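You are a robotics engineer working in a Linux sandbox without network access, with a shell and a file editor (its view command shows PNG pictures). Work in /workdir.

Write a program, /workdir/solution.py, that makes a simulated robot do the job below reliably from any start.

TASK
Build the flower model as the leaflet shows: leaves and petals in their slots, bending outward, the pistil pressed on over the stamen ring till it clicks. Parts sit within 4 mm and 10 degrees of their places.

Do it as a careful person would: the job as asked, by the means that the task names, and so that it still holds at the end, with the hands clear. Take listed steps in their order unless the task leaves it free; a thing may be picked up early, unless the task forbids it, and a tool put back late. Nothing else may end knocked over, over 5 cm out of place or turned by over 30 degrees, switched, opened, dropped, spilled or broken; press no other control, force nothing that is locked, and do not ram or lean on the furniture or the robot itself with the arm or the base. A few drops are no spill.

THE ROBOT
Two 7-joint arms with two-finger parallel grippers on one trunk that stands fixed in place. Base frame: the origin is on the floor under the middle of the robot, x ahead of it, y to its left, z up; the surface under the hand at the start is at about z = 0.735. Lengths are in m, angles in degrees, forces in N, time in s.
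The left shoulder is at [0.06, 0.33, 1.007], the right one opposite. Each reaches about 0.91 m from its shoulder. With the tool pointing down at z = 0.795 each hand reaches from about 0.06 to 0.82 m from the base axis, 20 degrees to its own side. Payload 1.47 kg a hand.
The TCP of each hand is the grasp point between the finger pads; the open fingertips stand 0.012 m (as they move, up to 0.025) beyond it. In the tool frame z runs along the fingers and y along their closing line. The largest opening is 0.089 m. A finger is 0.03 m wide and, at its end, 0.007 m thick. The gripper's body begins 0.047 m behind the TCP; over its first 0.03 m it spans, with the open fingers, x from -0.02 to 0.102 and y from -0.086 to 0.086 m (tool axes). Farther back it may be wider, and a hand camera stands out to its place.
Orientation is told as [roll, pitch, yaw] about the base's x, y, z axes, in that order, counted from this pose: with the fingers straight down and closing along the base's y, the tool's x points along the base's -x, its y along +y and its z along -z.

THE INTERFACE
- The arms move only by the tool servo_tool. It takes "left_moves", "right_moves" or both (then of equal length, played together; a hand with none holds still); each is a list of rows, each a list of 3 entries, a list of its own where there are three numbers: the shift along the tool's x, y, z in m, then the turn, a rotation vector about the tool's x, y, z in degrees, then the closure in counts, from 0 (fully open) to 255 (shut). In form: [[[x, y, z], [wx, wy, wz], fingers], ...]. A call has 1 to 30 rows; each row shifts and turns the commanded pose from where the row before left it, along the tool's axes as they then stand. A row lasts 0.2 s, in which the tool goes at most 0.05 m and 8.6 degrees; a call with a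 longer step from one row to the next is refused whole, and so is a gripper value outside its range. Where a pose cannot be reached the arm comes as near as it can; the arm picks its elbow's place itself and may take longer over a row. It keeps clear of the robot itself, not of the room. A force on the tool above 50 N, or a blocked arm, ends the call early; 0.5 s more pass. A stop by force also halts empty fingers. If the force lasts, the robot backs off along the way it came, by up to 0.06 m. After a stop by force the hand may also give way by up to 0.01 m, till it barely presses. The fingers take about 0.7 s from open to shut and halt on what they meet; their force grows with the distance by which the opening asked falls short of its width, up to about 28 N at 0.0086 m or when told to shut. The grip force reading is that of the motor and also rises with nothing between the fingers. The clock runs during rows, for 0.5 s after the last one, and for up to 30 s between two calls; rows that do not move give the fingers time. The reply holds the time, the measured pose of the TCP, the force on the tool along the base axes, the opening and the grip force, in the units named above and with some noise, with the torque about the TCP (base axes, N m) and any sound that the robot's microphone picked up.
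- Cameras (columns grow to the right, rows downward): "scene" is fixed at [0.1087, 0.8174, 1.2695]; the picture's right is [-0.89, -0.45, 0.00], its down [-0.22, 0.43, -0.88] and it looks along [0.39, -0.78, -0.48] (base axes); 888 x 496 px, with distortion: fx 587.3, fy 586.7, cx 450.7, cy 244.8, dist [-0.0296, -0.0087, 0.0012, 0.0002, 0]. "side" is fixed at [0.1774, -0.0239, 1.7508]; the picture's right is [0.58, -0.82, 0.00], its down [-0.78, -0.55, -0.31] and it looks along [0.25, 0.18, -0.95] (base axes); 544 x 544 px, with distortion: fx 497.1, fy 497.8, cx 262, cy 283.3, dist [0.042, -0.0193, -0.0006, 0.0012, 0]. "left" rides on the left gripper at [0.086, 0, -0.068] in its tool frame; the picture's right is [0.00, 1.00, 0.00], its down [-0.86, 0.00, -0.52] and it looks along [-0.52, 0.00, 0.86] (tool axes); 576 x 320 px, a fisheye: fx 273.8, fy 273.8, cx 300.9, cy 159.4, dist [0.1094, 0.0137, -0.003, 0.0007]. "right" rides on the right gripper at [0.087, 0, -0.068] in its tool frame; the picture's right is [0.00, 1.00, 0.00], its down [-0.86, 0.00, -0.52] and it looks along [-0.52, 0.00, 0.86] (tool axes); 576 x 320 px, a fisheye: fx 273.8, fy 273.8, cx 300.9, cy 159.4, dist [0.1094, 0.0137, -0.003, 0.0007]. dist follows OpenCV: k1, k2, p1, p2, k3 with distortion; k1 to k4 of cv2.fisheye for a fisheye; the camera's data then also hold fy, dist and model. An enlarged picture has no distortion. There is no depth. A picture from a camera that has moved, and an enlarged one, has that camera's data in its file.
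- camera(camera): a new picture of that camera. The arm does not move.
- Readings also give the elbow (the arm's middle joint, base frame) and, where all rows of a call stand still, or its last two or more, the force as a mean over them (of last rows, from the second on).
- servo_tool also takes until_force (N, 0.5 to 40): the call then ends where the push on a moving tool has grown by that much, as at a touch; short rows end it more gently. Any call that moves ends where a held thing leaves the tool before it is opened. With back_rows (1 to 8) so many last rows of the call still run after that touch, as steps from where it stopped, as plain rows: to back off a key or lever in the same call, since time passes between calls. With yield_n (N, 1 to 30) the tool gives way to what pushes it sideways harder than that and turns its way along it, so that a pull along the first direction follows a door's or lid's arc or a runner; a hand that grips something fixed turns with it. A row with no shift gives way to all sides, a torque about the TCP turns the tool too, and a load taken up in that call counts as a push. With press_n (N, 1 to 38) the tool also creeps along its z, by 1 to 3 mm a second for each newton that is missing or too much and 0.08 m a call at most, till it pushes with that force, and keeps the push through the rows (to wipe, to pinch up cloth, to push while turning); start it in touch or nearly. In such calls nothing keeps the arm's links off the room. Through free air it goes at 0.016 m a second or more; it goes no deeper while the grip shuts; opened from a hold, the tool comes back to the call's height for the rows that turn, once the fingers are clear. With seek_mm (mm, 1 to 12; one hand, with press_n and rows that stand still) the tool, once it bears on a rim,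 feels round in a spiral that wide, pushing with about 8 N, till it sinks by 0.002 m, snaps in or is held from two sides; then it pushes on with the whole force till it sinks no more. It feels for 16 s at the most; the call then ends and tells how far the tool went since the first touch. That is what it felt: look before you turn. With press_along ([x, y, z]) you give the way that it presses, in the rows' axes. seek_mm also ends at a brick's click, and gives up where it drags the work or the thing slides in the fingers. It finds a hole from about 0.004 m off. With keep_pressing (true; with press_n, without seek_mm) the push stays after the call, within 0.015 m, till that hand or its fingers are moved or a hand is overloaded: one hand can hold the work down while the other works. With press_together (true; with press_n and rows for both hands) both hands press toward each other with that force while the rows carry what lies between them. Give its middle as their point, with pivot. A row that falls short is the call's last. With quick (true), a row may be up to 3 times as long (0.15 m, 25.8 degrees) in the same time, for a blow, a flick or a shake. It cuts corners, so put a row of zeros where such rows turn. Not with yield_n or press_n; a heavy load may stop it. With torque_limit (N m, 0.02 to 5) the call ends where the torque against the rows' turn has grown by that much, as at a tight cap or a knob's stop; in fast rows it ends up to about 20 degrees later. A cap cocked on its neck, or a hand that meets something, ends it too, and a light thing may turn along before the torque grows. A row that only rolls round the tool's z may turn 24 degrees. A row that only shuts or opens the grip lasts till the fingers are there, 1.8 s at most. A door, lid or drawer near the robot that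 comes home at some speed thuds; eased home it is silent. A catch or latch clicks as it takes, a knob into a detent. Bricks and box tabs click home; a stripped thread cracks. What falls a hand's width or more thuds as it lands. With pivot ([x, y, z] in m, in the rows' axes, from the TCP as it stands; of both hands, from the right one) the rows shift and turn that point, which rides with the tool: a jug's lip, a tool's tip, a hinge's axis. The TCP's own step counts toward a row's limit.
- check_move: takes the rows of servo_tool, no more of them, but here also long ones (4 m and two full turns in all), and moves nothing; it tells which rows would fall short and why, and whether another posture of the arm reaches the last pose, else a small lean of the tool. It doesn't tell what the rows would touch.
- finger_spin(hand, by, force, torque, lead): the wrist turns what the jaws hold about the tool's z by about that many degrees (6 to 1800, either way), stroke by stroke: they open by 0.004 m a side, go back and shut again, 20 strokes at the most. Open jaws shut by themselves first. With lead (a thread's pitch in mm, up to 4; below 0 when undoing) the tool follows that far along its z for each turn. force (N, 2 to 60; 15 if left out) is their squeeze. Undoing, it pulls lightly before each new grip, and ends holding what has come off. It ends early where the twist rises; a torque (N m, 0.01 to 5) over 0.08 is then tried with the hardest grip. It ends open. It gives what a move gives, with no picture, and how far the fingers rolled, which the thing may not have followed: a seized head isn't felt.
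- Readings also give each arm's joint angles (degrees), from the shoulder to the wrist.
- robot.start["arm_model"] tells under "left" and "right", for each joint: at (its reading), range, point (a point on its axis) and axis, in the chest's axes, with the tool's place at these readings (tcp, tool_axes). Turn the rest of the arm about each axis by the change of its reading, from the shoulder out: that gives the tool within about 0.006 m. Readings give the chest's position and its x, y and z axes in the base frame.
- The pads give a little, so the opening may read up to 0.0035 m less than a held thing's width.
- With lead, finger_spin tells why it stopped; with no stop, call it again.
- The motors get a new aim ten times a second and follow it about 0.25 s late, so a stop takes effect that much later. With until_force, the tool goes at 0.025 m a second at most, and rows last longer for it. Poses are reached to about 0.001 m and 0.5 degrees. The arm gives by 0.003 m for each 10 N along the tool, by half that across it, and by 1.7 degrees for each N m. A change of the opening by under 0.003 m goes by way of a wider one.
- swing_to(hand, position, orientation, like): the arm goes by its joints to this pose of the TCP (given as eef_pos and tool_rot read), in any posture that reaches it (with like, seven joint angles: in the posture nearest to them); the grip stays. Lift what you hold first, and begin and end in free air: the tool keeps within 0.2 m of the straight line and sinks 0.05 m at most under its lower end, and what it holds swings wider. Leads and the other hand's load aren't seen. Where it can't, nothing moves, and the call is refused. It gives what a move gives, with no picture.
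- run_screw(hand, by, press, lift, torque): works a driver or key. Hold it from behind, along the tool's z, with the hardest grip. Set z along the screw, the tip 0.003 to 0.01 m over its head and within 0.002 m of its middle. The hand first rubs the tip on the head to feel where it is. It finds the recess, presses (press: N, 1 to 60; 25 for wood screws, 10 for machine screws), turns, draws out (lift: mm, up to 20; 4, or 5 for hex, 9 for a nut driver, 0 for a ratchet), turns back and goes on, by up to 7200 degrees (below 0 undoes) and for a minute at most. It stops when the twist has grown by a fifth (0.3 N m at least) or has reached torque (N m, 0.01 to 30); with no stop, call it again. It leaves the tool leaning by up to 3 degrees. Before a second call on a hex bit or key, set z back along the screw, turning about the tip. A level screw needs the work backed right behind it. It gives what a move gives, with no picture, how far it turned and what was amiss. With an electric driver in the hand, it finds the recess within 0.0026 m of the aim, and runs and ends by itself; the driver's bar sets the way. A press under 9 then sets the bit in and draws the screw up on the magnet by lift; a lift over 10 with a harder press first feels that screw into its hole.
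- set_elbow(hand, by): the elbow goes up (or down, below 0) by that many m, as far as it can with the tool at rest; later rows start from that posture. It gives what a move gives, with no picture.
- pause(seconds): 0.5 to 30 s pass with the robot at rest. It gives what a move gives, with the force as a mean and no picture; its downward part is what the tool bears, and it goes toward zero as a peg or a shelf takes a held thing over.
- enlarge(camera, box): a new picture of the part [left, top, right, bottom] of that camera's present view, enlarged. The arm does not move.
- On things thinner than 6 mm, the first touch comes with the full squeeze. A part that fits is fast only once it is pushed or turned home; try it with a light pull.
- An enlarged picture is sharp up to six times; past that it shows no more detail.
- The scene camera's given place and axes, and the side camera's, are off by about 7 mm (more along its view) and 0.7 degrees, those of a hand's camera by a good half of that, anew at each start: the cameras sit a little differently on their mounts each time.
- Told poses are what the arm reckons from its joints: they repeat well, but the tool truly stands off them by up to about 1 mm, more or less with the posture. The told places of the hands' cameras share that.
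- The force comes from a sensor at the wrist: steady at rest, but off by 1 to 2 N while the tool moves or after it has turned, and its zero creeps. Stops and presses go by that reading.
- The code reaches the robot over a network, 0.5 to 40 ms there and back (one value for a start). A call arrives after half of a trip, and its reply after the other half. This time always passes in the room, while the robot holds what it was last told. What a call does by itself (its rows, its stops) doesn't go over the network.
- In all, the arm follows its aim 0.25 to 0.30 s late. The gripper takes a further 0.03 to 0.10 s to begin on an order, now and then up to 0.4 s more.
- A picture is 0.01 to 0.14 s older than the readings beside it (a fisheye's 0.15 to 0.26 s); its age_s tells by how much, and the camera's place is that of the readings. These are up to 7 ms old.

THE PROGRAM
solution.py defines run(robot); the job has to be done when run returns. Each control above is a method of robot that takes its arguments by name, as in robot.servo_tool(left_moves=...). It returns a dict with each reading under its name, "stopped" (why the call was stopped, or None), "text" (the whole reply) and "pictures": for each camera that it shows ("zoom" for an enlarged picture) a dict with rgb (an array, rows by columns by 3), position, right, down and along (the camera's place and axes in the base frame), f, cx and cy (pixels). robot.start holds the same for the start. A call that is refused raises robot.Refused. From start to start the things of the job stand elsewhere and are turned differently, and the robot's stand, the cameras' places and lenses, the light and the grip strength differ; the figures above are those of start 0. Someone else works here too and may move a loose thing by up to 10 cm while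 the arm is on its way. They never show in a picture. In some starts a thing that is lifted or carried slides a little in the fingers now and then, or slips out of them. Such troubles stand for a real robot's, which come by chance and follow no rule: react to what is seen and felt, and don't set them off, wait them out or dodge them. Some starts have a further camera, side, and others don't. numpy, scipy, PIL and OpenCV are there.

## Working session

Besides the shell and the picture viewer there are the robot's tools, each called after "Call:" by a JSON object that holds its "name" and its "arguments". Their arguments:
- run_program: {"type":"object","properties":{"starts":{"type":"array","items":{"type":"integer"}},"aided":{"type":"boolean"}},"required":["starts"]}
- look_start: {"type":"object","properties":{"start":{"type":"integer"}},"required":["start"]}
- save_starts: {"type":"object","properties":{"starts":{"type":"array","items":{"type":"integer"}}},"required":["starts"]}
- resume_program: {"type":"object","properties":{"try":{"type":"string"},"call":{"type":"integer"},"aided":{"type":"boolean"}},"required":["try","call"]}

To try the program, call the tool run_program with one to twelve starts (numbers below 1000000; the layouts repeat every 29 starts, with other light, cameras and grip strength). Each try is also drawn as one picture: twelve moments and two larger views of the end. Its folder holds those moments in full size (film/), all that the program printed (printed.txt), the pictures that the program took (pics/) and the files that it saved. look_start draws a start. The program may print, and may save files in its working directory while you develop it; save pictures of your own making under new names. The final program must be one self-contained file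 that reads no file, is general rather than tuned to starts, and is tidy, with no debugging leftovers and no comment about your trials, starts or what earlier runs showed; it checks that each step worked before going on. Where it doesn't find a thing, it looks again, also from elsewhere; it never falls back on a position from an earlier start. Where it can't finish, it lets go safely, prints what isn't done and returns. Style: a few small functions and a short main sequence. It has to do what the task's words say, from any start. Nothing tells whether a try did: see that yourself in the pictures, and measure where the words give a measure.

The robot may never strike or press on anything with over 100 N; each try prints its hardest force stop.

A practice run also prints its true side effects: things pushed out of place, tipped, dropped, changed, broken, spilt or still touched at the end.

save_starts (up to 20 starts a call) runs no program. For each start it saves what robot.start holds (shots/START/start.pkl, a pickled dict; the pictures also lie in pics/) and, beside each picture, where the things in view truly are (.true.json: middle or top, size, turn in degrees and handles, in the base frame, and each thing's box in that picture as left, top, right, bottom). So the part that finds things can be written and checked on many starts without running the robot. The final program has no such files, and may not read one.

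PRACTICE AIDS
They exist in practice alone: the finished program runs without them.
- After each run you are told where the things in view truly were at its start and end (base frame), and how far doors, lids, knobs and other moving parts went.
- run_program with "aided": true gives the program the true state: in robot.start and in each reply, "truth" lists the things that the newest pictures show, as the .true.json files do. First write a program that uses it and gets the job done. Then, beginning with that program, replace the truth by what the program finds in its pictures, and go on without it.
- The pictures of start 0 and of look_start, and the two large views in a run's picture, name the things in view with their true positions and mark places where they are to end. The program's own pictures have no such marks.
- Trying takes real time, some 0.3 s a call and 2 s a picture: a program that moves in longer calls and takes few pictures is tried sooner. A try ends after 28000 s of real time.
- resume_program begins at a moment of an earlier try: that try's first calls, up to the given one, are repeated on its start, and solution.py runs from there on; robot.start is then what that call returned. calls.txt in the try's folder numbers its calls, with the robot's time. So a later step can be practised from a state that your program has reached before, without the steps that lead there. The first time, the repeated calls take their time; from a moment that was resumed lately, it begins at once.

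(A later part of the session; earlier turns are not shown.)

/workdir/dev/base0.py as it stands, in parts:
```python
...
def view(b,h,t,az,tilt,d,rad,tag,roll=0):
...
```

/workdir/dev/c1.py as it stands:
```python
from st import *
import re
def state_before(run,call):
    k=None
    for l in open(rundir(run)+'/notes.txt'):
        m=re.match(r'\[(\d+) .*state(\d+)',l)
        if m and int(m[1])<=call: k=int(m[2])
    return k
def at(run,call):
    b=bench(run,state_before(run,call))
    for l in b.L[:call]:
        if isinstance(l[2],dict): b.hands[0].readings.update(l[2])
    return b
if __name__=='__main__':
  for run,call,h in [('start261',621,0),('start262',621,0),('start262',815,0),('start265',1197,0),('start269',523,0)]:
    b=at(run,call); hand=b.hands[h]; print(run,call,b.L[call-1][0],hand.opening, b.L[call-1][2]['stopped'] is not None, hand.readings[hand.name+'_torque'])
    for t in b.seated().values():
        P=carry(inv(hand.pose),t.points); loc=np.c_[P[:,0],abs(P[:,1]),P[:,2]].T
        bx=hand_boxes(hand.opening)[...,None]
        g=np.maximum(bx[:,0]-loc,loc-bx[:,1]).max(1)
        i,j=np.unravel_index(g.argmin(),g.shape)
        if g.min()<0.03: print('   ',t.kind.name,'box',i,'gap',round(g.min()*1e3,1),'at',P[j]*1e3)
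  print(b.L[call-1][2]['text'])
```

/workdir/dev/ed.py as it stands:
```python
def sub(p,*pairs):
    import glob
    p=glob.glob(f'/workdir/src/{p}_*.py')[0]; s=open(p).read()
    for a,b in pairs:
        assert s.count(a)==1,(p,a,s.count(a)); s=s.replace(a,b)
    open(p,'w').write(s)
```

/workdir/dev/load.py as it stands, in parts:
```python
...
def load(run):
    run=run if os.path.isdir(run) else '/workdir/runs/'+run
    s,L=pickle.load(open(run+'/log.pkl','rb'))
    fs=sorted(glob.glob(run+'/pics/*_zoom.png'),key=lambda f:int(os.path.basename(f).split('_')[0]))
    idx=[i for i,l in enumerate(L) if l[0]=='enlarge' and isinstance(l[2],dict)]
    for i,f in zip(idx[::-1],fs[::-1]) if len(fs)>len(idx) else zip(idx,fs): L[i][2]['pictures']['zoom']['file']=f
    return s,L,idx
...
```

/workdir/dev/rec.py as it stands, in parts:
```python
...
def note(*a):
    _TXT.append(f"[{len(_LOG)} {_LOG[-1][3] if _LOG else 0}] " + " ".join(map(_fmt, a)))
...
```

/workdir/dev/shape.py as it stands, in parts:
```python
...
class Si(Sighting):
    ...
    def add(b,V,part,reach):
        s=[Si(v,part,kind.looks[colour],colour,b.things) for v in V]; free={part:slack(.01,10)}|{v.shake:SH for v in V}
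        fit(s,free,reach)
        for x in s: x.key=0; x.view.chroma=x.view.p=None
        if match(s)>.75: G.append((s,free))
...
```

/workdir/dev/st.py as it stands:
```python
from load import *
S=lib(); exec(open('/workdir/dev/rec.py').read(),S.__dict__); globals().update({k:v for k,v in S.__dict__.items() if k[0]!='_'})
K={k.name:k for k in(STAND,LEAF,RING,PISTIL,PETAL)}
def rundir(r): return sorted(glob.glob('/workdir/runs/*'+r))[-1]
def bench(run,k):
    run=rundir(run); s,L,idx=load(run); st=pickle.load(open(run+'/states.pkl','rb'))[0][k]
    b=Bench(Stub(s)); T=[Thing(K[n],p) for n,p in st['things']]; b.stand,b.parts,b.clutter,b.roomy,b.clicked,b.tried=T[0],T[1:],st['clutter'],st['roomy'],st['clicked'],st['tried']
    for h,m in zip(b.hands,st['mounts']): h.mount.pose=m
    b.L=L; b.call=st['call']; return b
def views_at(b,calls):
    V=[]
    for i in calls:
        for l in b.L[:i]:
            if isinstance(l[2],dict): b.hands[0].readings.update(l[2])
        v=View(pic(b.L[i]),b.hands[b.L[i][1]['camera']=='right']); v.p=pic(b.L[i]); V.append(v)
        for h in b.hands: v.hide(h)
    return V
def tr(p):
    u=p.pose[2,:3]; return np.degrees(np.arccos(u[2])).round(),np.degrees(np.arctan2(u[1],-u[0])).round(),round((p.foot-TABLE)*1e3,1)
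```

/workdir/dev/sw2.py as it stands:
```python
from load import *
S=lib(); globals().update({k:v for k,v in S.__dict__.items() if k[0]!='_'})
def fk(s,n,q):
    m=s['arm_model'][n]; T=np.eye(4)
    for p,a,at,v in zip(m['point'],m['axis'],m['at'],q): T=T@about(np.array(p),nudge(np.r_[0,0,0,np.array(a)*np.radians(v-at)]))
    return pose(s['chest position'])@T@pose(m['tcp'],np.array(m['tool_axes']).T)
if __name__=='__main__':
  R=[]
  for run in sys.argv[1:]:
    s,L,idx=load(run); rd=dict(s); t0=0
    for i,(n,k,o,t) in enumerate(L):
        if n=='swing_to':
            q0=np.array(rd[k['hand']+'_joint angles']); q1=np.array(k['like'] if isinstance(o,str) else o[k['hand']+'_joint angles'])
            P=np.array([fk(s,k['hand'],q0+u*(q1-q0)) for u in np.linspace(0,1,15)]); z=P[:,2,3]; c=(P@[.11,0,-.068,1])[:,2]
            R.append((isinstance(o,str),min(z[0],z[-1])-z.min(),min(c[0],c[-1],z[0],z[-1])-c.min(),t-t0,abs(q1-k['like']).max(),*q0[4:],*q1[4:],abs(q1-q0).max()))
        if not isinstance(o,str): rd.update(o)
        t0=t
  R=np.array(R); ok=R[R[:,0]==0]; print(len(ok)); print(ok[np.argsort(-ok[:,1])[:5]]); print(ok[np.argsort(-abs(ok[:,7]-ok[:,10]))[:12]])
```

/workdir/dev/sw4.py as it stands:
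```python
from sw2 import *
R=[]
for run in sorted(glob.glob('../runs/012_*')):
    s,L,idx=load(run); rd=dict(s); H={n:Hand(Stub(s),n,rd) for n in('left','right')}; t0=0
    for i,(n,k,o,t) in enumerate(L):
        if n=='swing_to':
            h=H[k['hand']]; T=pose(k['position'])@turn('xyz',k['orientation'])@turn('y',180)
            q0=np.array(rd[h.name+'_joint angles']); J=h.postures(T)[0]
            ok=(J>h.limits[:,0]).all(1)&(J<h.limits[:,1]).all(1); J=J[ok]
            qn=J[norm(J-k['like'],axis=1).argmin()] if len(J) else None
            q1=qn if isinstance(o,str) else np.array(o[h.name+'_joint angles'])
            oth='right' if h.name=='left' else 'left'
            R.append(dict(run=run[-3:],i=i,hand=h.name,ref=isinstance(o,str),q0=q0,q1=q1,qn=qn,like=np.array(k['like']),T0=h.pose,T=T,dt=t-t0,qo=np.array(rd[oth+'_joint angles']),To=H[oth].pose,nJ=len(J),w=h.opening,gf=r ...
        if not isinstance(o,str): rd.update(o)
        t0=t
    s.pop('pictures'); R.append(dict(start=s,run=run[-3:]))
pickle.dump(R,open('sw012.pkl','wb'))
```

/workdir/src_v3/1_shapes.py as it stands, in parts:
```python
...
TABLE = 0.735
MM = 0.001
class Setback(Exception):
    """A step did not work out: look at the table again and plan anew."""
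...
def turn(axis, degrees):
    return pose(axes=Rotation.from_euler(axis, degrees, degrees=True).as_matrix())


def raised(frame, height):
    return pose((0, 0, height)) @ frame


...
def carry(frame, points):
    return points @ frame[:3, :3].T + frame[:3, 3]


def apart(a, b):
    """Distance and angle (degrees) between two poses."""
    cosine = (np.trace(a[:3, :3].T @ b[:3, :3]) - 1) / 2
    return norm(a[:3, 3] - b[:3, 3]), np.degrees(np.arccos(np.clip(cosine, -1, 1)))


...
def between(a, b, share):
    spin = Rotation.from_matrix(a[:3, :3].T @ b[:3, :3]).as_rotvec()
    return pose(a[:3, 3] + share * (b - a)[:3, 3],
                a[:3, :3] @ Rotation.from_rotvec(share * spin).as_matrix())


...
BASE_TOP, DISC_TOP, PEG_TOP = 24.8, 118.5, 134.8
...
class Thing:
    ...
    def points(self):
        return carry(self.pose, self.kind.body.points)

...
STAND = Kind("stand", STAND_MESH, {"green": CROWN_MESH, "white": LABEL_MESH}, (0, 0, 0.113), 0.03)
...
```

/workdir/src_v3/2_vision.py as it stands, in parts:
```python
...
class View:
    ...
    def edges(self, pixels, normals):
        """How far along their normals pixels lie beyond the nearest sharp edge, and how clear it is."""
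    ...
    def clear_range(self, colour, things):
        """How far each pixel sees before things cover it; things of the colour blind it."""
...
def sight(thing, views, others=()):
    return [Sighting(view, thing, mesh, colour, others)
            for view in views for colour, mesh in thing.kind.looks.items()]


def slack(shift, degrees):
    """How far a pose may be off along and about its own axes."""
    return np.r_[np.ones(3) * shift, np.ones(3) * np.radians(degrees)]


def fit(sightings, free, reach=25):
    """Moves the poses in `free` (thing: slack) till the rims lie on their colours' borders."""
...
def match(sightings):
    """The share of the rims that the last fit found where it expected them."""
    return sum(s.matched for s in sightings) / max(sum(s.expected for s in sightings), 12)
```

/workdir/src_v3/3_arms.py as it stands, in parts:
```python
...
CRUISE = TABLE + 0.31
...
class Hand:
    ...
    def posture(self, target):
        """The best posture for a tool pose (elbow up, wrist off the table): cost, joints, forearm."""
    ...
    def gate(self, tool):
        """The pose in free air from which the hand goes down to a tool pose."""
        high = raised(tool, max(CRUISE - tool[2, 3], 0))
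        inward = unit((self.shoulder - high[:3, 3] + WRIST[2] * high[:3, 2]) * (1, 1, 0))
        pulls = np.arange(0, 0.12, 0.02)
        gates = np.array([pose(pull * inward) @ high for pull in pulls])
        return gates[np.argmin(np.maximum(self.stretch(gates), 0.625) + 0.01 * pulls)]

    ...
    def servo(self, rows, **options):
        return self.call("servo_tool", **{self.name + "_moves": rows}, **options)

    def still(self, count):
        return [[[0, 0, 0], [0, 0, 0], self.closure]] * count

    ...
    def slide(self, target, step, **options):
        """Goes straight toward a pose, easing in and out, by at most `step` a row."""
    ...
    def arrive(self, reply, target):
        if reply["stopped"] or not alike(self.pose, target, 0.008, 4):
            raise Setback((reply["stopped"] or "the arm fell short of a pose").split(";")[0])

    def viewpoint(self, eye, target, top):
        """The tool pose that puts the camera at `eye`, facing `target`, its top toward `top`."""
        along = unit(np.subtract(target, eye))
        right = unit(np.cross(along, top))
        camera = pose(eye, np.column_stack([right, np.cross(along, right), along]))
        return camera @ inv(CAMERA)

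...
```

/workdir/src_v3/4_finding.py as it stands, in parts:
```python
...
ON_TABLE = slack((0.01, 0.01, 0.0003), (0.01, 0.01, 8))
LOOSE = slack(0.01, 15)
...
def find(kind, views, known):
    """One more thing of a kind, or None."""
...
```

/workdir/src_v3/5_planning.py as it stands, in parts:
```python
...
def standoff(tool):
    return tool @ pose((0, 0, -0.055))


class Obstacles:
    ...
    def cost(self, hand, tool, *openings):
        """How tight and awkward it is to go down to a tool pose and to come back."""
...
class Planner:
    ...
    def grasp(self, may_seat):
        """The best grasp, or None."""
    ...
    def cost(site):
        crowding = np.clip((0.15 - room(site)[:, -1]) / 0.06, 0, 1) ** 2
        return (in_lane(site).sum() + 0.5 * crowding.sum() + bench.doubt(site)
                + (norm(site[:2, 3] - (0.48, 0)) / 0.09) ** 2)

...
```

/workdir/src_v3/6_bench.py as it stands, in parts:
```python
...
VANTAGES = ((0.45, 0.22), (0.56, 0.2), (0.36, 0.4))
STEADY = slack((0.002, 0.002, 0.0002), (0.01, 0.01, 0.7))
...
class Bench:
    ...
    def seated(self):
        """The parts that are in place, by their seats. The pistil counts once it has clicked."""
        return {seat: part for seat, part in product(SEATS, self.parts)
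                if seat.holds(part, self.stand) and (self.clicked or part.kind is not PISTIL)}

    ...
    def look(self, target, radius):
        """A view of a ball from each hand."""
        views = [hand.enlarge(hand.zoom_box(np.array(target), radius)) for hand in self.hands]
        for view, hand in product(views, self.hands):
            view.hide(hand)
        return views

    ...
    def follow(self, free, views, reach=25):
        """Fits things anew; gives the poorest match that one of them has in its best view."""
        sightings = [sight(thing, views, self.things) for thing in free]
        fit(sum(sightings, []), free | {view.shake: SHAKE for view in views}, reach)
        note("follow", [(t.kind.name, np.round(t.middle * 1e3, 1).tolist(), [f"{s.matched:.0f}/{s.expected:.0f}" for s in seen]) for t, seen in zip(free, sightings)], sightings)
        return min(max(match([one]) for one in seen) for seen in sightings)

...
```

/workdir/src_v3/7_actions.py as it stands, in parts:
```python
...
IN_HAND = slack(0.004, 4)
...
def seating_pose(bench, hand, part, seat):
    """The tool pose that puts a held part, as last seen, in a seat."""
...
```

```bash
cd /workdir/dev; export OMP_NUM_THREADS=1; sed -i "s#../runs/012_\*#../runs/01[23]_*#" sw4.py; python sw4.py; cat > sw7.py <<'E'
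from sw2 import *
A=pickle.load(open('sw012.pkl','rb')); ST={d['run']:d['start'] for d in A if 'start' in d}; R=[d for d in A if 'start' not in d and d['gf']>5]
ang=lambda a,b:np.degrees(np.arccos(np.clip((a*b).sum(-1),-1,1)))
rows=[]
for d in R:
    U=np.linspace(0,1,17); P=np.array([fk(ST[d['run']],d['hand'],d['q0']+u*(d['q1']-d['q0'])) for u in U]); up=P[:,2,:3]; z=P[:,2,3]
    B=np.array([between(P[0],P[-1],u) for u in U]); a,b=ang(up,up[0]),ang(up,up[-1])
    tz=ang(P[:,:3,2],np.array([0,0,-1]))
    d['f']=(a[-1],a.max()-a[-1],ang(up,B[:,2,:3]).max(),ang(up[:,None],B[None,:,2,:3]).min(1).max(),max(apart(p,q)[1] for p,q in zip(P,B)),tz.max()-max(tz[0],tz[-1]),tz[-1],100*(min(z[0],z[-1])-z.min()))
np.set_printoptions(precision=0)
for r in(0,1):
    X=np.array([d['f'] for d in R if d['ref']==r]); print(r,len(X)); print(np.percentile(X,[0,10,25,50,75,90,97,100],axis=0))
print('flipped targets'); seen=set()
for d in R:
    k=(d['run'],tuple(d['like']),d['ref'])
    if d['like'][5]<20 and k not in seen: seen.add(k); print(d['run'],d['i'],'REF' if d['ref'] else 'ok ',np.int32(d['q0'][4:]),np.int32(d['like'][4:]),np.int32(d['q1'][4:]),np.array(d['f']),'up',np.int32(100*d['T'][2,:3]))
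E
python sw7.py
```

```text
0 531
[[  0.   0.   0.   0.   0.   0.   0.   0.]
 [  1.   0.   0.   0.   0.   0.   1.   0.]
 [  4.   0.   2.   2.   2.   0.   9.   0.]
 [ 54.   0.   7.   6.   9.   0.  30.   0.]
 [ 67.   1.  21.  17.  36.   0.  45.   2.]
 [ 98.   8.  51.  42. 178.   0.  61.   5.]
 [101.  20.  66.  52. 180.   2.  69.   9.]
 [128.  51. 100.  80. 180.  19.  77.  15.]]
1 237
[[  0.   0.   2.   2.   2.   0.   5.   0.]
 [ 15.   0.  11.   9.  12.   0.  30.   0.]
 [ 36.   0.  27.  22.  29.   0.  30.   0.]
 [ 58.   9.  43.  38.  49.   5.  45.   0.]
 [ 76.  21.  75.  60. 177.  23.  55.   0.]
 [ 99.  42. 108.  86. 179.  33.  61.   4.]
 [102.  52. 120.  90. 180.  44.  69.  13.]
 [134.  87. 139. 104. 180.  54.  82.  20.]]
flipped targets
261 236 REF [-45  78 -70] [-56 -57 -32] [-93 -50  24] [97.  0. 26. 26. 27.  0. 61.  0.] up [ 70  51 -49]
261 280 ok  [ -8 121 131] [-28 -34 136] [ 20  12 100] [98.  0. 15. 15. 18.  0. 45. 15.] up [-49 -51 -70]
261 913 REF [ 3 86 26] [-50 -30  24] [-110  -29   92] [66. 10. 35. 16. 44. 10. 55.  0.] up [ 81   0 -57]
261 956 ok  [11 88 49] [ 79   5 -92] [ 43  19 -53] [66.  0. 11. 11. 13.  0. 45.  1.] up [ 70   0 -70]
262 98 ok  [ -5  89 -75] [  2  18 148] [  9  71 143] [  5.   0.   6.   5. 178.   0.   5.   0.] up [ -8   0 -99]
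262 343 REF [-30 104 -46] [-99 -26  72] [-138  -38  120] [66. 29. 66. 54. 70. 34. 45.  0.] up [ 70   0 -70]
262 388 REF [   7   96 -159] [ -99  -26 -108] [-138  -38  -60] [65. 28. 54. 28. 63. 28. 45.  0.] up [-70   0 -70]
262 401 ok  [ -2  59 126] [  5  10 -20] [  4  50 -15] [44.  0.  5.  4.  5.  0. 21.  0.] up [ 35   0 -93]
262 433 ok  [ 12  35 158] [ 39  13 -56] [ 27  32 -41] [ 66.   0.  60.  43. 180.   0.  35.   0.] up [ 57   0 -81]
263 376 ok  [87 62 22] [-14  -2  28] [-1 32 12] [99.  0.  9.  8.  9.  0. 35.  4.] up [ 57   0 -81]
264 228 REF [-38  90 -57] [-51 -61 -40] [-100  -39   24] [97.  0. 29. 28. 30.  0. 61.  0.] up [ 70  51 -49]
264 302 ok  [  48  106 -135] [-33 -42 148] [  0  12 118] [99.  0. 55. 37. 56.  0. 45.  8.] up [-49 -51 -70]
265 177 ok  [ 90  72 -88] [-79  12 -76] [ -35   40 -124] [105.   0.   6.   6.   9.   0.  35.   9.] up [-57   0 -81]
265 1349 ok  [  -4   47 -168] [-77  12  96] [-47  24  63] [66.  0. 14.  6. 17.  0. 45.  0.] up [ 70   0 -70]
266 509 REF [-2 83 59] [ -51  -38 -148] [-106  -27  -92] [ 66.   8.  80.  65. 171.  11.  55.   0.] up [-81   0 -57]
267 89 REF [-118  -58   87] [-36 -71 140] [-25  -5 132] [98.  0. 32. 31. 34. 15. 61.  0.] up [-70  51 -49]
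267 96 REF [-118  -58   87] [-73   8 108] [-39  32  60] [ 1. 23. 23. 23. 23. 22. 45.  0.] up [ 70   0 -70]
267 133 ok  [-121  -53  -87] [-36 -71 -40] [-91 -33  22] [98.  0. 12. 12. 13.  0. 61.  0.] up [ 70 -51 -49]
267 192 REF [-95 -58  13] [-73   8 -72] [ -39   32 -119] [102.   0.  32.  30.  32.   0.  45.   0.] up [-70   0 -70]
267 578 ok  [  40  111 -138] [  1 -42 128] [  6  12 126] [99.  0. 63. 39. 63.  0. 45. 11.] up [-49  51 -70]
267 835 ok  [ 31  43 116] [ 50   8 -56] [ 27  31 -34] [ 71.   0.  68.  47. 180.   0.  35.   0.] up [ 57   0 -81]
269 162 REF [-64  84 121] [148  18 -16] [130 -36  -8] [99.  2. 38. 33. 56.  0. 45. 20.] up [-49  51 -70]
269 349 ok  [  33  113 -137] [149  18 -20] [89 78 65] [ 99.   0.  65.  49. 178.   0.  45.   1.] up [-49  51 -70]
269 603 ok  [  12   94 -104] [ -49   18 -112] [ -27   34 -132] [66.  0.  7.  6.  9.  0. 35.  3.] up [-57   0 -81]
271 550 REF [  -6   64 -145] [ 66 -41 -36] [101 -40 -80] [66.  9. 24. 22. 26. 10. 55.  0.] up [ 81   0 -57]
271 594 ok  [   4  102 -147] [ -46   16 -116] [ -27   33 -135] [66.  0. 11. 11. 13.  0. 35.  8.] up [-57   0 -81]
273 472 REF [-19  74 -87] [ 63 -34 -36] [111 -33 -92] [74. 12. 34. 21. 42. 13. 53.  0.] up [ 80   0 -59]
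273 473 ok  [-19  74 -87] [ 22  19 -61] [ 13  34 -53] [54.  0.  4.  4.  5.  0. 36.  1.] up [ 51  30 -80]
273 475 ok  [ 13  34 -53] [ 38   0 -44] [ 23  10 -28] [22.  0.  0.  0.  0.  0. 50.  0.] up [ 76   5 -64]
273 477 ok  [ 23  10 -28] [ 43 -12 -32] [-1  0  8] [ 8.  0.  1.  0.  1.  0. 54.  0.] up [ 80  -5 -58]
274 66 ok  [-71  58  90] [-42 -44 136] [ -5   3 104] [99.  0. 17. 14. 19.  0. 52.  0.] up [-51  60 -60]
275 532 REF [ 28  72 164] [ 65 -37 -32] [113 -33 -88] [ 63.   4.  97.  65. 179.  10.  53.   2.] up [ 80   0 -59]
275 533 ok  [ 28  72 164] [46 17 66] [24 34 86] [34.  0.  4.  2.  5.  0. 36.  0.] up [-23 -54 -80]
275 535 ok  [24 34 86] [45 -1 27] [ 6 10 59] [33.  0.  1.  1.  1.  0. 48.  0.] up [ 29 -68 -66]
275 537 ok  [ 6 10 59] [ 36 -13  13] [-21  -1  64] [20.  0.  0.  0.  1.  0. 54.  0.] up [ 61 -53 -57]
275 541 ok  [-21  -1  64] [-20  10  22] [-11  19  14] [31.  0.  1.  1.  2.  0. 43.  0.] up [ 68  -3 -73]
276 147 ok  [-56  98 125] [ -4 -40 120] [  0   6 118] [100.   0.  14.  14.  16.   0.  47.  10.] up [-40  61 -67]
277 162 ok  [-55 102 128] [-27 -44 132] [15  9 97] [100.   0.  23.  23.  26.   0.  47.  11.] up [-40  61 -67]
279 548 ok  [ -26   70 -155] [ 49 -35 -24] [ 7  0 15] [63.  0. 19.  6. 19.  0. 53.  3.] up [ 80   0 -59]
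280 173 ok  [-54 101 127] [-17 -37 124] [  1   6 111] [100.   0.  16.  16.  19.   0.  47.  10.] up [-40  61 -67]
280 380 REF [142 -56  29] [ 82  16 -55] [ 69  15 -44] [102.   0.  11.  11.  11.   4.  76.   0.] up [ 81 -52 -24]
280 381 ok  [142 -56  29] [112 -19 -12] [117 -26 -22] [66.  0.  4.  3.  4.  0. 71.  0.] up [-25 -90 -32]
280 383 REF [117 -26 -22] [100  -4 -38] [72 -1 -8] [39.  0.  5.  5.  5.  2. 82.  0.] up [ 38 -91 -13]
280 385 REF [117 -26 -22] [ 35  10 -27] [ 27  14 -20] [80.  0. 11. 11. 11.  9. 51.  0.] up [ 75 -18 -63]
280 386 REF [117 -26 -22] [ 76  -8 -24] [54 -2  0] [48.  0.  7.  7.  7.  6. 76.  0.] up [ 54 -80 -24]
280 387 ok  [117 -26 -22] [ 96 -17 -23] [112 -25 -44] [26.  0.  0.  0.  0.  0. 77.  0.] up [ 16 -96 -21]
280 597 ok  [18 74 93] [-32  14  44] [-17  32  29] [63.  0.  3.  2.  5.  0. 33.  2.] up [ 54   0 -83]
281 28 REF [-124  -57  114] [-39  -4 -16] [-17   9 -40] [43.  3. 33. 31. 33. 23. 51.  0.] up [ 39  66 -63]
281 29 ok  [-124  -57  114] [-81 -31  48] [-96 -31  64] [33.  0.  4.  3.  5.  0. 64.  0.] up [ 78  44 -43]
281 31 REF [-96 -31  64] [-67 -18  23] [-60  -7   8] [12.  0.  4.  4.  4.  4. 64.  0.] up [ 65  61 -43]
281 390 REF [  -8  105 -143] [ 24   9 148] [ 17  30 156] [ 63.   0.  27.  27. 179.   0.  33.   8.] up [-54   0 -83]
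281 392 ok  [14 83  2] [ 24   9 148] [ 22  31 152] [34.  0. 12.  8. 13.  0. 33.  0.] up [-54   0 -83]
281 580 REF [152 -65  66] [ 90  12 -36] [ 75   9 -24] [80.  0.  9.  9.  9.  3. 68.  0.] up [ 49  78 -37]
281 581 ok  [152 -65  66] [121 -26  15] [132 -29   1] [49.  0.  5.  3.  6.  0. 59.  0.] up [-52  67 -51]
281 583 REF [132 -29   1] [111  -8 -17] [101 -25 -20] [34.  0.  2.  2.  2.  0. 70.  0.] up [ -2  94 -33]
281 585 REF [132 -29   1] [69 11  6] [51 14 24] [38.  0. 12. 12. 12. 11. 52.  0.] up [ 10  78 -61]
281 586 REF [132 -29   1] [101  -9   4] [ 96 -29  -8] [24.  0.  4.  4.  4.  1. 66.  0.] up [-17  89 -40]
281 587 ok  [132 -29   1] [117 -19   2] [143 -22 -25] [13.  0.  1.  0.  1.  0. 65.  0.] up [-36  83 -41]
282 232 ok  [-52 105 129] [-13 -37 120] [  6   6 107] [101.   0.  12.  12.  16.   0.  47.  11.] up [-40  61 -67]
284 338 ok  [ 0 52 18] [74  2 96] [ 48  23 126] [63.  0. 15. 14. 15.  0. 43.  0.] up [-68   0 -72]
284 421 REF [-153  -65  -66] [-55   1 -93] [ -39    4 -108] [49.  7. 25. 21. 27.  9. 65.  0.] up [-76  48 -42]
284 422 ok  [-153  -65  -66] [-104  -32  -79] [-114  -34  -66] [45.  0.  3.  3.  4.  0. 64.  0.] up [-89  10 -42]
284 424 ok  [-114  -34  -66] [-85 -16 -79] [-143  -18  -19] [15.  0.  2.  2.  2.  0. 74.  0.] up [-90  32 -27]
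284 426 REF [-143  -18  -19] [ 20   2 148] [ 10  48 160] [ 55.  87. 121.  97. 176.   9.  21.   0.] up [-35   0 -93]
284 427 REF [-143  -18  -19] [-61  -7  64] [-46  -2  48] [134.   0.   8.   8.  12.   0.  61.   0.] up [ 85 -15 -49]
284 428 ok  [-143  -18  -19] [-102  -13   22] [-134  -20   59] [82.  0.  2.  2.  2.  0. 70.  0.] up [ 26  90 -33]
284 430 ok  [-134  -20   59] [-98 -13  62] [-120  -22   92] [40.  0.  0.  0.  0.  0. 69.  0.] up [ 80  47 -36]
```

```bash
cd /workdir/dev; cat > fl.py <<'E'
import re,glob,sys
R=[]
for d in sorted(glob.glob('/workdir/runs/'+sys.argv[1])):
    cur=None
    for l in open(d+'/notes.txt'):
        if '] take' in l:
            cur=None
            if 'w='+sys.argv[2] in l and sys.argv[3] in l: m=re.search(r'way=(\(.*\)) tilt=(\d+)',l); cur=[eval(m[1]),m[2],d[-3:]+'/'+l[1:].split()[0]]; R.append(cur)
        elif cur is None: continue
        elif ' width' in l: cur.append('w'+l.split()[3][3:]+' F'+l.split()[-1][:-1])
        elif 'in hand' in l: cur.append(' '.join('%.0f'%float(x) for x in re.findall(r'-?\d+\.\d+',l.split('in hand')[1])))
        elif 'left the tool' in l and 'SETBACK' in l: cur.append('SLIP')
for r in sorted(R):
    if abs(r[0][0])<70 or 'SLIP' in r: print(*r)
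E
python fl.py '013_*' 0.007 leaf; python fl.py '012_*' 0.007 leaf | grep SLIP
```

```text
(-45, 180, 0, 5) 58 274/56 w07 F2.8 2 -0 0 0 -3 -3 6
(-35, 180, 0, 5) 64 279/154 w08 F0.2 3 -0 -2 -4 -6 -4 15
(-35, 180, 0, 5) 67 276/137 w08 F0.2 2 -0 -1 -1 3 -3 9
(-35, 180, 0, 5) 67 277/152 w07 F0.5 2 -1 -0 -3 -7 -3 13
(-35, 180, 0, 5) 67 282/222 w08 F2.7 3 -0 1 -4 -11 -4 14
(-35, 180, 0, 5) 68 280/163 w07 F1.7 2 1 -0 -3 -5 -2 12
(35, 0, 0, 5) 63 279/79 w07 F2.4 -4 -0 1 -2 7 3 13
(35, 0, 0, 5) 64 282/122 w07 F3.3 -3 -1 -2 -3 8 3 15
(35, 0, 0, 5) 65 280/79 w07 F3.0 -2 -2 -2 -3 6 2 14
(35, 0, 0, 5) 65 281/183 w07 F2.5 -4 -1 -2 -3 2 3 14
(35, 0, 0, 5) 65 284/161 w07 F2.7 -4 -0 -2 -2 4 4 14
(35, 0, 0, 5) 66 274/129 w07 F2.5 -2 -1 -1 -3 5 3 13
(35, 0, 0, 5) 67 281/108 w07 F2.7 -2 -1 0 -3 7 2 12
(35, 0, 7, 5) 69 276/210 w05 F8.1 SLIP
(45, 0, 0, 5) 63 273/170 w07 F0.3 -2 -1 -5 -1 -3 3 8
(55, 0, 0, 5) 50 282/79 w26 F2.4
(65, 0, -7, 5) 39 278/88 w06 F0.1 -2 1 -2 -0 -9 -1 3
(65, 0, 7, 10) 39 276/178 w07 F5.0
(-65, 0, 7, 5) 32 269/275 w06 F2.6 SLIP
(35, 0, 0, 5) 68 263/79 w07 F2.4 SLIP
```

```bash
cd /workdir/dev; export OMP_NUM_THREADS=1; python l1.py start274,484 | cut -c1-400; grep -B4 "SETBACK.*not where" ../runs/013_start2{75,83}/notes.txt | head -17 | cut -d- -f2- | cut -c1-220; cat fp.py | head -3; grep -A6 "take.*stand" ../runs/013_start2{76,81}/notes.txt | cut -d- -f2- | cut -c1-200 | grep -v "stand \[0.*[0-9]$"
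```

```text
start274 484 stand [ 0.54 -0.03] seat [6] part [ 0.42 -0.08  0.74] (np.float64(65.0), np.float64(2.0), np.float64(1.0)) yaw -51 tried 0 1.0s
   seating left 0.051 [((35, 0), 3.6), ((35, 180), 3.6)]
   seating right 0.051 [((35, 0), 2.7), ((35, 180), 2.7), ((45, 0), 2.3), ((45, 180), 2.3), ((55, 0), 2.2), ((55, 180), 2.1), ((65, 0), 2.3), ((65, 180), 2.1)]
   seating left 0.007 [((-65, 0), 1.1), ((-65, 180), 1.1), ((-55, 0), 0.6), ((-55, 180), 0.6), ((-45, 0), 0.6), ((-45, 180), 0.6), ((-35, 0), 0.4), ((-35, 180), 0.4), ((-25, 0), 0.6), ((-25, 180), 0.6), ((-15, 0), 0.9), ((-15, 180), 0.9), ((-5, 0), 1.1), ((-5, 180), 1.1)]
   seating right 0.007 [((-65, 0), 1.4), ((-65, 180), 1.5), ((-55, 0), 0.7), ((-55, 180), 0.6), ((-45, 0), 0.7), ((-45, 180), 0.7), ((-35, 0), 0.5), ((-35, 180), 0.6), ((-25, 0), 0.6), ((-25, 180), 0.6), ((-15, 0), 0.3), ((-15, 180), 0.3), ((-5, 0), 0.3), ((-5, 180), 0.5), ((5, 0), 0.3), ((5, 180), 0.5), ((15, 0), 0.3), ((15, 180), 0.5), ((25, 0), 0.3), ((25, 180), 0.5), ((35, 0), 0.4), ((35, 180)
    onward {0.051: 20.0, 0.007: 1.9, 0.014: 5.0}
[371 716.1]    left to go [0.286, -0.419, -0.596] [-0.1, -0.4, -0.5]
[373 716.1] follow [('petal', [399.2, -71.3, 880.5], ['0/1', '6/9']), ('stand', [431.1, -27.0, 802.5], ['59/60', '19/19', '26/26', '0/0'])] f53
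[373 716.1]    cost 2.6
[373 716.1] lay down [0.614, 0.009, 0.766]
../runs/013_start275/notes.txt:[383 750.0] SETBACK the petal or stand is not where it should be
-
[139 334.2]    left to go [0.416, -0.274, 0.586] [2.0, -2.0, 1.9]
[141 334.2] follow [('leaf', [377.2, -46.0, 795.7], ['12/26', '3/3']), ('stand', [452.2, -48.9, 802.6], ['1/1', '2/2', '49/52', '0/0'])] f12
[141 334.2]    cost 1.5
[141 334.2] lay down [0.431, -0.401, 0.761]
../runs/013_start283/notes.txt:[151 374.2] SETBACK the leaf or stand is not where it should be
-
[187 456.4]    left to go [-0.053, -0.392, 0.329] [-1.7, -1.1, 4.5]
[189 456.4] follow [('leaf', [376.8, -44.2, 795.1], ['11/29', '3/3']), ('stand', [452.2, -48.8, 802.7], ['0/0', '2/2', '52/55', '0/0'])] f18
[189 456.4]    cost 1.4
[189 456.4] lay down [0.662, -0.002, 0.761]
../runs/013_start283/notes.txt:[199 495.9] SETBACK the leaf or stand is not where it should be
import sys,pickle,cv2,numpy as np,glob
def get(run):
    return pickle.load(open(sorted(glob.glob('/workdir/runs/*'+run))[-1]+'/states.pkl','rb'))
5, 0, 0, 10) tilt=5 open=0.030 skew=None direct=False
[54 105.8] follow [('stand', [683.3, 13.5, 802.4], ['63/63', '0/0', '84/84', '33/33'])] f3
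[54 105.8]    shift [-0.238, 0.218, -0.019] 0.003
[57 113.1]    width 0.0 [0.0, 0.1, 0.2]
[57 113.1] SETBACK the fingers missed the stand
[67 125.3] follow [('stand', [679.9, 12.2, 802.4], ['2/26', '0/11', '3/27', '0/12', '2/27', '0/12', '1/22', '0/11'])] f4
-
0.03, 0.801] w=0.008 way=(-5, 0, 0, 10) tilt=5 open=0.030 skew=None direct=False
[80 147.3] follow [('stand', [658.2, -29.6, 801.4], ['89/92', '34/34', '63/65', '7/8'])] f5
[80 147.3]    shift [1.2, 0.8, 0.3] 0.078
[83 154.6]    width 0.008 [-0.6, 0.6, -0.2]
[97 180.5] follow [('stand', [472.7, -46.5, 802.3], ['12/15', '12/12', '25/26', '0/0', '25/27', '12/12', '22/25', '0/0'])] f6
[105 185.9] survey [('petal', [595, 68, 739]), ('petal', [367, -237, 739]), ('petal', [486, -300, 739]), ('petal', [681, -138, 739]), ('petal', [770, -272, 742]), ('pistil', [574, 120, 748]), ('leaf',
-
5, 180, 0, 10) tilt=5 open=0.030 skew=None direct=False
[57 96.9] follow [('stand', [625.7, 29.8, 802.9], ['68/68', '40/40', '89/89', '33/33'])] f3
[57 96.9]    shift [0.61, 0.225, 0.039] 0.02
[60 104.4]    width 0.0 [-0.2, 0.0, -0.2]
[60 104.4] SETBACK the fingers missed the stand
[70 117.6] follow [('stand', [626.9, 29.0, 802.9], ['0/26', '0/9', '0/26', '0/9', '0/27', '0/9', '0/23', '0/9'])] f4
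-
5, 0, 0, 10) tilt=5 open=0.030 skew=None direct=False
[83 139.2] follow [('stand', [537.5, 12.2, 802.6], ['67/67', '0/0', '88/90', '34/34'])] f5
[83 139.2]    shift [-0.64, -0.086, 0.126] 0.056
[86 146.6]    width 0.008 [-0.3, -0.8, 0.3]
[100 170.2] follow [('stand', [429.6, 14.9, 802.4], ['23/26', '12/12', '25/26', '0/0', '24/26', '12/12', '20/20', '0/0'])] f6
[108 175.3] survey [('petal', [539, -123, 741]), ('petal', [494, -257, 739]), ('petal', [559, -349, 739]), ('petal', [773, 53, 739]), ('petal', [753, 103, 739]), ('pistil', [734, 228, 776]), ('leaf', 
```

```bash
cd /workdir/dev; export OMP_NUM_THREADS=1; awk -F'[][ ]' '$2>=120 && $2<=141' ../runs/013_start283/notes.txt | cut -c1-170; python fp.py start283 f8 f9 f12
```

```text
[122 297.3]    cost 1.5
[126 303.1] follow [('leaf', [380.6, -49.7, 1019.1], ['25/25', '33/33'])] f8
[126 303.1]    seat 1 in hand [0.4, 1.1, -0.3][0.3, 0.4, 0.5] gap 2.1
[129 312.4] follow [('leaf', [377.9, -47.3, 817.9], ['16/21', '9/12']), ('stand', [452.1, -48.7, 802.6], ['0/0', '6/6', '57/57', '0/0'])] f9
[129 312.4]    hover [0.9, -1.7, 23.4][-0.3, 0.6, 0.3]
[131 320.8]    left to go [-0.156, 0.013, 0.306] [-1.2, -1.0, 4.9]
[133 320.8] follow [('leaf', [380.8, -50.7, 787.6], ['13/24', '0/2']), ('stand', [452.5, -48.9, 802.6], ['0/0', '1/1', '49/52', '0/0'])] f10
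[133 320.8]    sits [3.1, -7.9, -7.4][-9.3, -3.3, 6.4]
[137 325.4] follow [('leaf', [380.2, -45.6, 825.7], ['15/25', '9/12']), ('stand', [452.4, -48.7, 802.6], ['9/10', '8/9', '56/57', '0/0'])] f11
[137 325.4]    hover [-2.4, 7.2, 32.8][10.2, 2.5, -5.2]
[139 334.2]    left to go [0.416, -0.274, 0.586] [2.0, -2.0, 1.9]
[141 334.2] follow [('leaf', [377.2, -46.0, 795.7], ['12/26', '3/3']), ('stand', [452.2, -48.9, 802.6], ['1/1', '2/2', '49/52', '0/0'])] f12
[141 334.2]    cost 1.5
[141 334.2] lay down [0.431, -0.401, 0.761]
```

View /tmp/a.png

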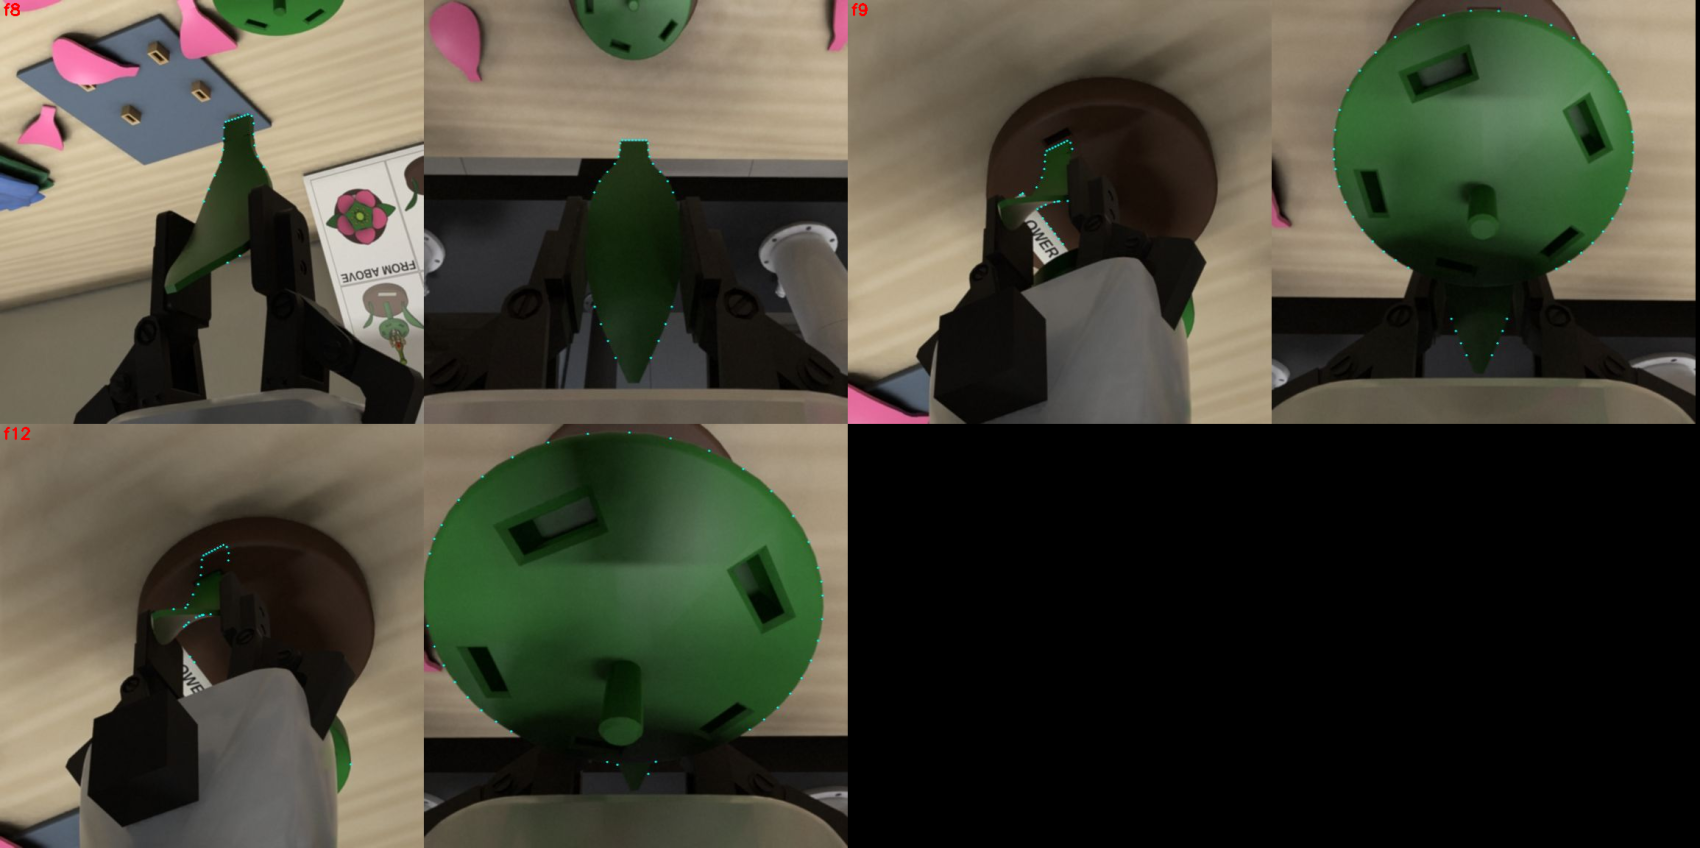

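```bash
cd /workdir/dev; export OMP_NUM_THREADS=1; python - <<'E'
from ed import sub
sub(1,('''def tipped(*angles):''','''def sunk_in(thing, points):
    """Which points are down in the slots of a thing, if it is the stand."""
    x, y, z = carry(inv(thing.pose), points).T / MM
    in_pot, in_disc = (z < BASE_TOP) & (np.hypot(x, y) < 66), (abs(z - 112) < 6.5) & (np.hypot(x, y) < 43)
    return (in_pot | in_disc) & (thing.kind is STAND)


def tipped(*angles):'''))
sub(2,('''        others = [other for other in others if other is not thing]
        self.range = view.clear_range(colour, others)
''','''        self.others = [other for other in others if other is not thing]
        self.range = view.clear_range(colour, self.others)
'''),('''        beside = pixels[edges].mean(1) + 2 * normals
''','''        middles, beside = points[edges].mean(1), pixels[edges].mean(1) + 2 * normals
'''),('''        return points[edges[keep]].mean(1), normals''','''        for other in self.others[:1]:
            keep &= ~sunk_in(other, middles)
        return middles[keep], normals'''))
sub(3,('''        cost[(room < 6) | (height < 0.095) | (elbow[:, 2] < TABLE + 0.2)] = np.inf
''','''        cost[(room < 6) | (joints[:, 5] < 8) | (height < 0.095) | (elbow[:, 2] < TABLE + 0.2)] = np.inf
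'''),('(elbow up, wrist off the table)','(elbow up, wrist bent down)'))
sub(4,('''def find(kind, views, known):
    """One more thing of a kind, or None."""
    best, best_match = None, 0.79
''','''def find(kind, views, known, least_match=0.79):
    """One more thing of a kind, or None."""
    best, best_match = None, least_match
'''))
sub(5,('''        self.costs = cost + foot_hidden + np.array([30 * abs(offset) + 100 * (0.01 - depth)
                                                    for _, _, offset, depth in ways])
''','''        lean, _, offset, depth = np.transpose(ways)
        off_centre = abs(offset) * (30 + 300 * flat * np.cos(np.radians(lean)) ** 2)
        self.costs = cost + foot_hidden + off_centre + 100 * (0.01 - depth)
'''),('''    def holds(self, part''','''    def goal_for(self, part, stand):
        """The pose of a part in this seat; a round one keeps its spin."""
        goal = stand.pose @ self.pose
        cosine, sine = (inv(goal) @ part.pose)[:2, 0]
        return goal @ turn("z", np.degrees(np.arctan2(sine, cosine)) * (self.kind.symmetry > 1))

    def holds(self, part'''))
sub(6,('''if self.follow({part: LOOSE}, views, 12) > 0.5]
''','''if not self.follow({part: LOOSE}, views, 12)]
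        note("riders", [(inv(self.stand.pose @ seat.pose) @ part.pose)[2, 3].round(4).item() for seat, part in self.seated().items()])
        for seat, part in self.seated().items():
            part.pose = seat.goal_for(part, self.stand)
'''),('''        """Fits things anew; gives the poorest match that one of them has in its best view."""
''','''        """Fits things anew. Gives those that no view shows well: they keep their poses."""
        before = {thing: thing.pose for thing in free}
'''),('''        return min(max(match([one]) for one in seen) for seen in sightings)
''','''        lost = [thing for thing, seen in zip(free, sightings) if max(match([one]) for one in seen) < 0.65]
        for thing in lost:
            thing.pose = before[thing]
        return lost
'''),('''find(STAND, tiles, [])
        if self.stand is None:''','''find(STAND, tiles, [], least_match=0.55)
        if self.stand is None:'''),('''        before = self.stand.pose
        in_place = self.follow({self.stand: STEADY}, tiles, 8) > 0.85
        self.stand.pose = before
        if not in_place:
''','''        guess = Thing(STAND, self.stand.pose)
        seen = sight(guess, tiles, self.parts)
        fit(seen, {guess: STEADY}, 8)
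        if match(seen) < 0.8:
'''),('''
    def measure(self, free, target, radius, reach=20):
        """Takes a close look at things (thing: slack) with both cameras."""
        if self.follow(free, self.look(target, radius), reach) < 0.5:
            raise Setback(f"the {' or '.join(thing.kind.name for thing in free)} is not where it should be")
''','''
    def measure(self, thing, reach=20):
        """Takes a close look at a thing with both cameras."""
        if self.follow({thing: ON_TABLE if thing is self.stand else LOOSE}, self.look(thing.middle, 0.08), reach):
            raise Setback(f"the {thing.kind.name} is not where it should be")

    def inspect(self, part):
        """Takes a close look at the stand and a part that is held at it."""
        views = self.look((2 * part.middle + self.stand.middle) / 3, 0.1)
        if self.stand in self.follow({part: IN_HAND, self.stand: STEADY}, views, 20):
            raise Setback("the stand has moved")
'''),('SHAKE = slack','IN_HAND = slack(0.004, 4)\nSHAKE = slack'),('fingers) < 0.6:','fingers) < 0.75:'))
sub(7,('IN_HAND = slack(0.004, 4)\n','CLEAR_OF_FLOWER = 0.125\n'),
('bench.measure({thing: ON_TABLE if thing.kind is STAND else LOOSE}, thing.middle, 0.08)','bench.measure(thing)'),
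('''    if not hand.holding:
        raise Setback(f"the fingers missed''','''    if not hand.holding or abs(hand.opening - grasp.pinch.width) > 0.008:
        raise Setback(f"the fingers missed'''),
('''        hand.move(raised(hand.pose, 0.04), 0.008)
        hand.move(hand.gate(hand.pose))
''','''        low = hand.pose
        hand.move(raised(low, 0.04), 0.008)
        hand.travel(raised(low, min(CLEAR_OF_FLOWER, CRUISE - low[2, 3])))
        hand.travel(hand.gate(low))
'''),('''    hand.move(standoff(tool), 0.008)
    hand.move(hand.gate(tool))''','''    hand.move(standoff(tool), 0.008)
    hand.travel(hand.gate(tool))'''),
('''    goal = bench.stand.pose @ seat.pose
    if part.kind.symmetry > 1:
        spin = inv(goal) @ part.pose
        goal = goal @ turn("z", np.degrees(np.arctan2(spin[1, 0], spin[0, 0])))
    return goal @ inv(part.pose) @ hand.pose''','''    return seat.goal_for(part, bench.stand) @ inv(part.pose) @ hand.pose'''),
('bench.measure({part: LOOSE}, part.middle, 0.08, 50)','bench.measure(part, reach=50)'),
('''    def inspect():
        bench.measure({part: IN_HAND, bench.stand: STEADY}, (2 * part.middle + bench.stand.middle) / 3, 0.1)

''','''    steer(hand, part, raised(seating_pose(bench, hand, part, seat), CLEAR_OF_FLOWER), 0.03)
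'''),('''        inspect()
        aside''','''        bench.inspect(part)
        aside'''),('''        inspect()
        note("   sits"''','''        bench.inspect(part)
        note("   sits"'''),
('def steer(hand, part, tool, step, force):\n    """Moves a held part near the stand, stopping at a touch."""','def steer(hand, part, tool, step, force=None):\n    """Moves a held part near the stand; given a force, it stops at a touch."""'),
('hand.slide(tool, step, until_force=force)','hand.slide(tool, step, force)'),
('grasp.part.pose = seating_pose(bench, grasp.hand, grasp.part, seat) @ inv(grasp.hand.pose) @ grasp.part.pose','grasp.part.pose = seat.goal_for(grasp.part, bench.stand)'))
sub(3,('def slide(self, target, step, **options):','def slide(self, target, step, until_force=None):'),
('''        return self.servo(rows + self.still(2), **options)

    def move(self, target, step=0.03, **options):
        self.arrive(self.slide(target, step, **options), target)
''','''        return self.servo(rows + self.still(2), **({"until_force": until_force} if until_force else {}))

    def move(self, target, step=0.03, until_force=None):
        self.arrive(self.slide(target, step, until_force), target)

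    def travel(self, target):
        """Goes through free air as near to a pose as the arm can."""
        self.arrive(self.slide(target, 0.03), self.pose)
'''))
E
(python plan1.py 0 > a.txt 2>&1 & python plan1.py 1 > b.txt 2>&1; wait); cat a.txt b.txt | sed 's/;w[0-9.]*//g; s/  staD0.0//; s/  pisD0.0//'; python - <<'E'
from st import *
b=bench('013_start273',0)
for h in b.hands:
    print([np.int32(h.posture(h.viewpoint((x, y * h.side, 1.35), (x + 0.01, 0.77 * y * h.side, TABLE), (1, 0, 0)))[1]) for x,y in VANTAGES],[np.int32(h.posture(h.viewpoint((0.4, 0.5 * h.side, 1.13), m, (0, 0, -1)))[1]) for m in((.4,0,.8),(.78,.15,.8),(.78,-.15,.8))])
E
```

```text
203  stand [0.57 0.1 ] [0.52 0.02]  leaD2.007(35,0,0,5)69  leaD2.507(35,0,0,5)67  petD0.8  petD2.1  petr3.4;  petD1.3  petr3.8;  petD1.4  petD1.7  17s
207  aside pistil t 1.3 [0.43 0.29]
  aside stamen ring 0.081 [0.52 0.31]
  stand [ 0.7  -0.06] [0.45 0.06]  lear4.9;  leaD3.107(55,0,0,5)50  lear6.0;  leaD3.207(45,0,0,5)60  pisD0.1  petD0.4  petD2.1  petD4.1  petD3.5  petr6.7;  petD1.5  20s
209  aside pistil t 2.5 [ 0.41 -0.3 ]
  stand [0.67 0.03] [ 0.41 -0.03]  leaD4.307(-55,180,0,5)46  lear4.7;  leaD2.707(45,0,0,5)60  petD0.4  petD1.7  petD1.7  petD1.9  petD2.7  16s
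211  stand [0.44 0.01] [0.43 0.04]  lear5.0;  leaD2.707(45,0,0,5)60  lear6.0;  leaD0.737(-5,180,0,10)61  pisD0.2  petD0.4  petD1.6  petD2.5  petD2.5  petD3.1  19s
213  stand [ 0.63 -0.07] [ 0.47 -0.01]  leaD2.907(45,0,0,5)62  lear5.9;  leaD3.707(45,0,0,5)60  staD0.2  petD0.8  petD2.9  petr4.1;  petD1.4  petr5.7;  petD1.4  petr5.8;  petD1.4  21s
215  aside petal t 3.4 [0.33 0.14]
  stand [ 0.66 -0.03] [ 0.47 -0.01]  lear3.3;  leaD0.837(-5,180,0,10)61  leaD4.607(45,0,0,5)66  petD0.4  petD1.4  petD1.7  petD1.8  petD2.8  19s
204  stand [ 0.47 -0.09] [ 0.49 -0.05]  leaD3.907(45,0,0,5)62  leaD4.707(-55,180,0,5)36  petD0.5  petD1.7  petr3.4;  petD1.5  petr6.0;  petD1.3  petr6.7;  petD1.3  20s
208  aside leaf 0.574 [ 0.34 -0.16]
  stand [0.68 0.04] [ 0.45 -0.01]  leaD2.707(-45,180,0,5)60  lear3.2;  leaD0.937(-5,180,0,10)61  staD0.2  petD0.4  petD0.6  petD1.8  petD3.4  petr4.1;  petD1.3  20s
210  aside petal t 1.2 [ 0.41 -0.19]
  stand [0.54 0.1 ] [0.45 0.04]  lear4.7;  leaD2.707(45,0,0,5)60  lear5.4;  leaD3.407(45,0,0,5)60  petD0.4  petD0.8  petD3.7  petr3.9;  petD1.4  petr7.3;  petD1.5  23s
212  aside petal t 1.2 [0.37 0.23]
  stand [0.67 0.11] [0.52 0.08]  leaD4.107(65,0,0,5)38  lear5.0;  leaD3.007(45,0,0,5)60  petD0.3  petD0.9  petD1.9  petr4.3;  petD1.5 DRAG [-0.04 -0.03  0.  ] [ 0.61  0.35 -0.71]  petr4.6;  petD2.0  22s
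214  stand [ 0.63 -0.08] [ 0.41 -0.01]  lear4.7;  leaD2.707(45,0,0,5)60  lear5.7;  leaD3.707(45,0,0,5)60  petD0.2  petD0.4  petr4.0;  petD1.5  petr4.0;  petD1.4  petr7.2;  petD1.4  22s
216  stand [ 0.57 -0.08] [ 0.54 -0.03]  leaD3.207(-45,180,0,5)58  lear4.8;  leaD3.307(45,0,0,5)60  petD0.4  petD1.4  petD2.8  petD3.0  petr5.6;  petD1.4  15s
[array([ 20, -38,   1, 116,  -7,  70,  24], dtype=int32), array([ 12, -18,   5, 102,  -4,  64,  20], dtype=int32), array([-28, -52,  -1, 121,  20,  86, -24], dtype=int32)] [array([-22, -18,  -3, 114,  21,  95,  64], dtype=int32), array([-15, -19,  -8, 119,  22,  70, 108], dtype=int32), array([-16, -19, -11, 117,  31,  81,  88], dtype=int32)]
[array([ 20, -38,   1, 116,  -7,  70,  24], dtype=int32), array([ 12, -18,   5, 102,  -4,  64,  20], dtype=int32), array([-28, -52,  -1, 121,  20,  86, -24], dtype=int32)] [array([-22, -18,  -3, 114,  21,  95,  64], dtype=int32), array([-16, -19, -11, 117,  31,  81,  88], dtype=int32), array([-15, -19,  -7, 119,  22,  70, 108], dtype=int32)]
```

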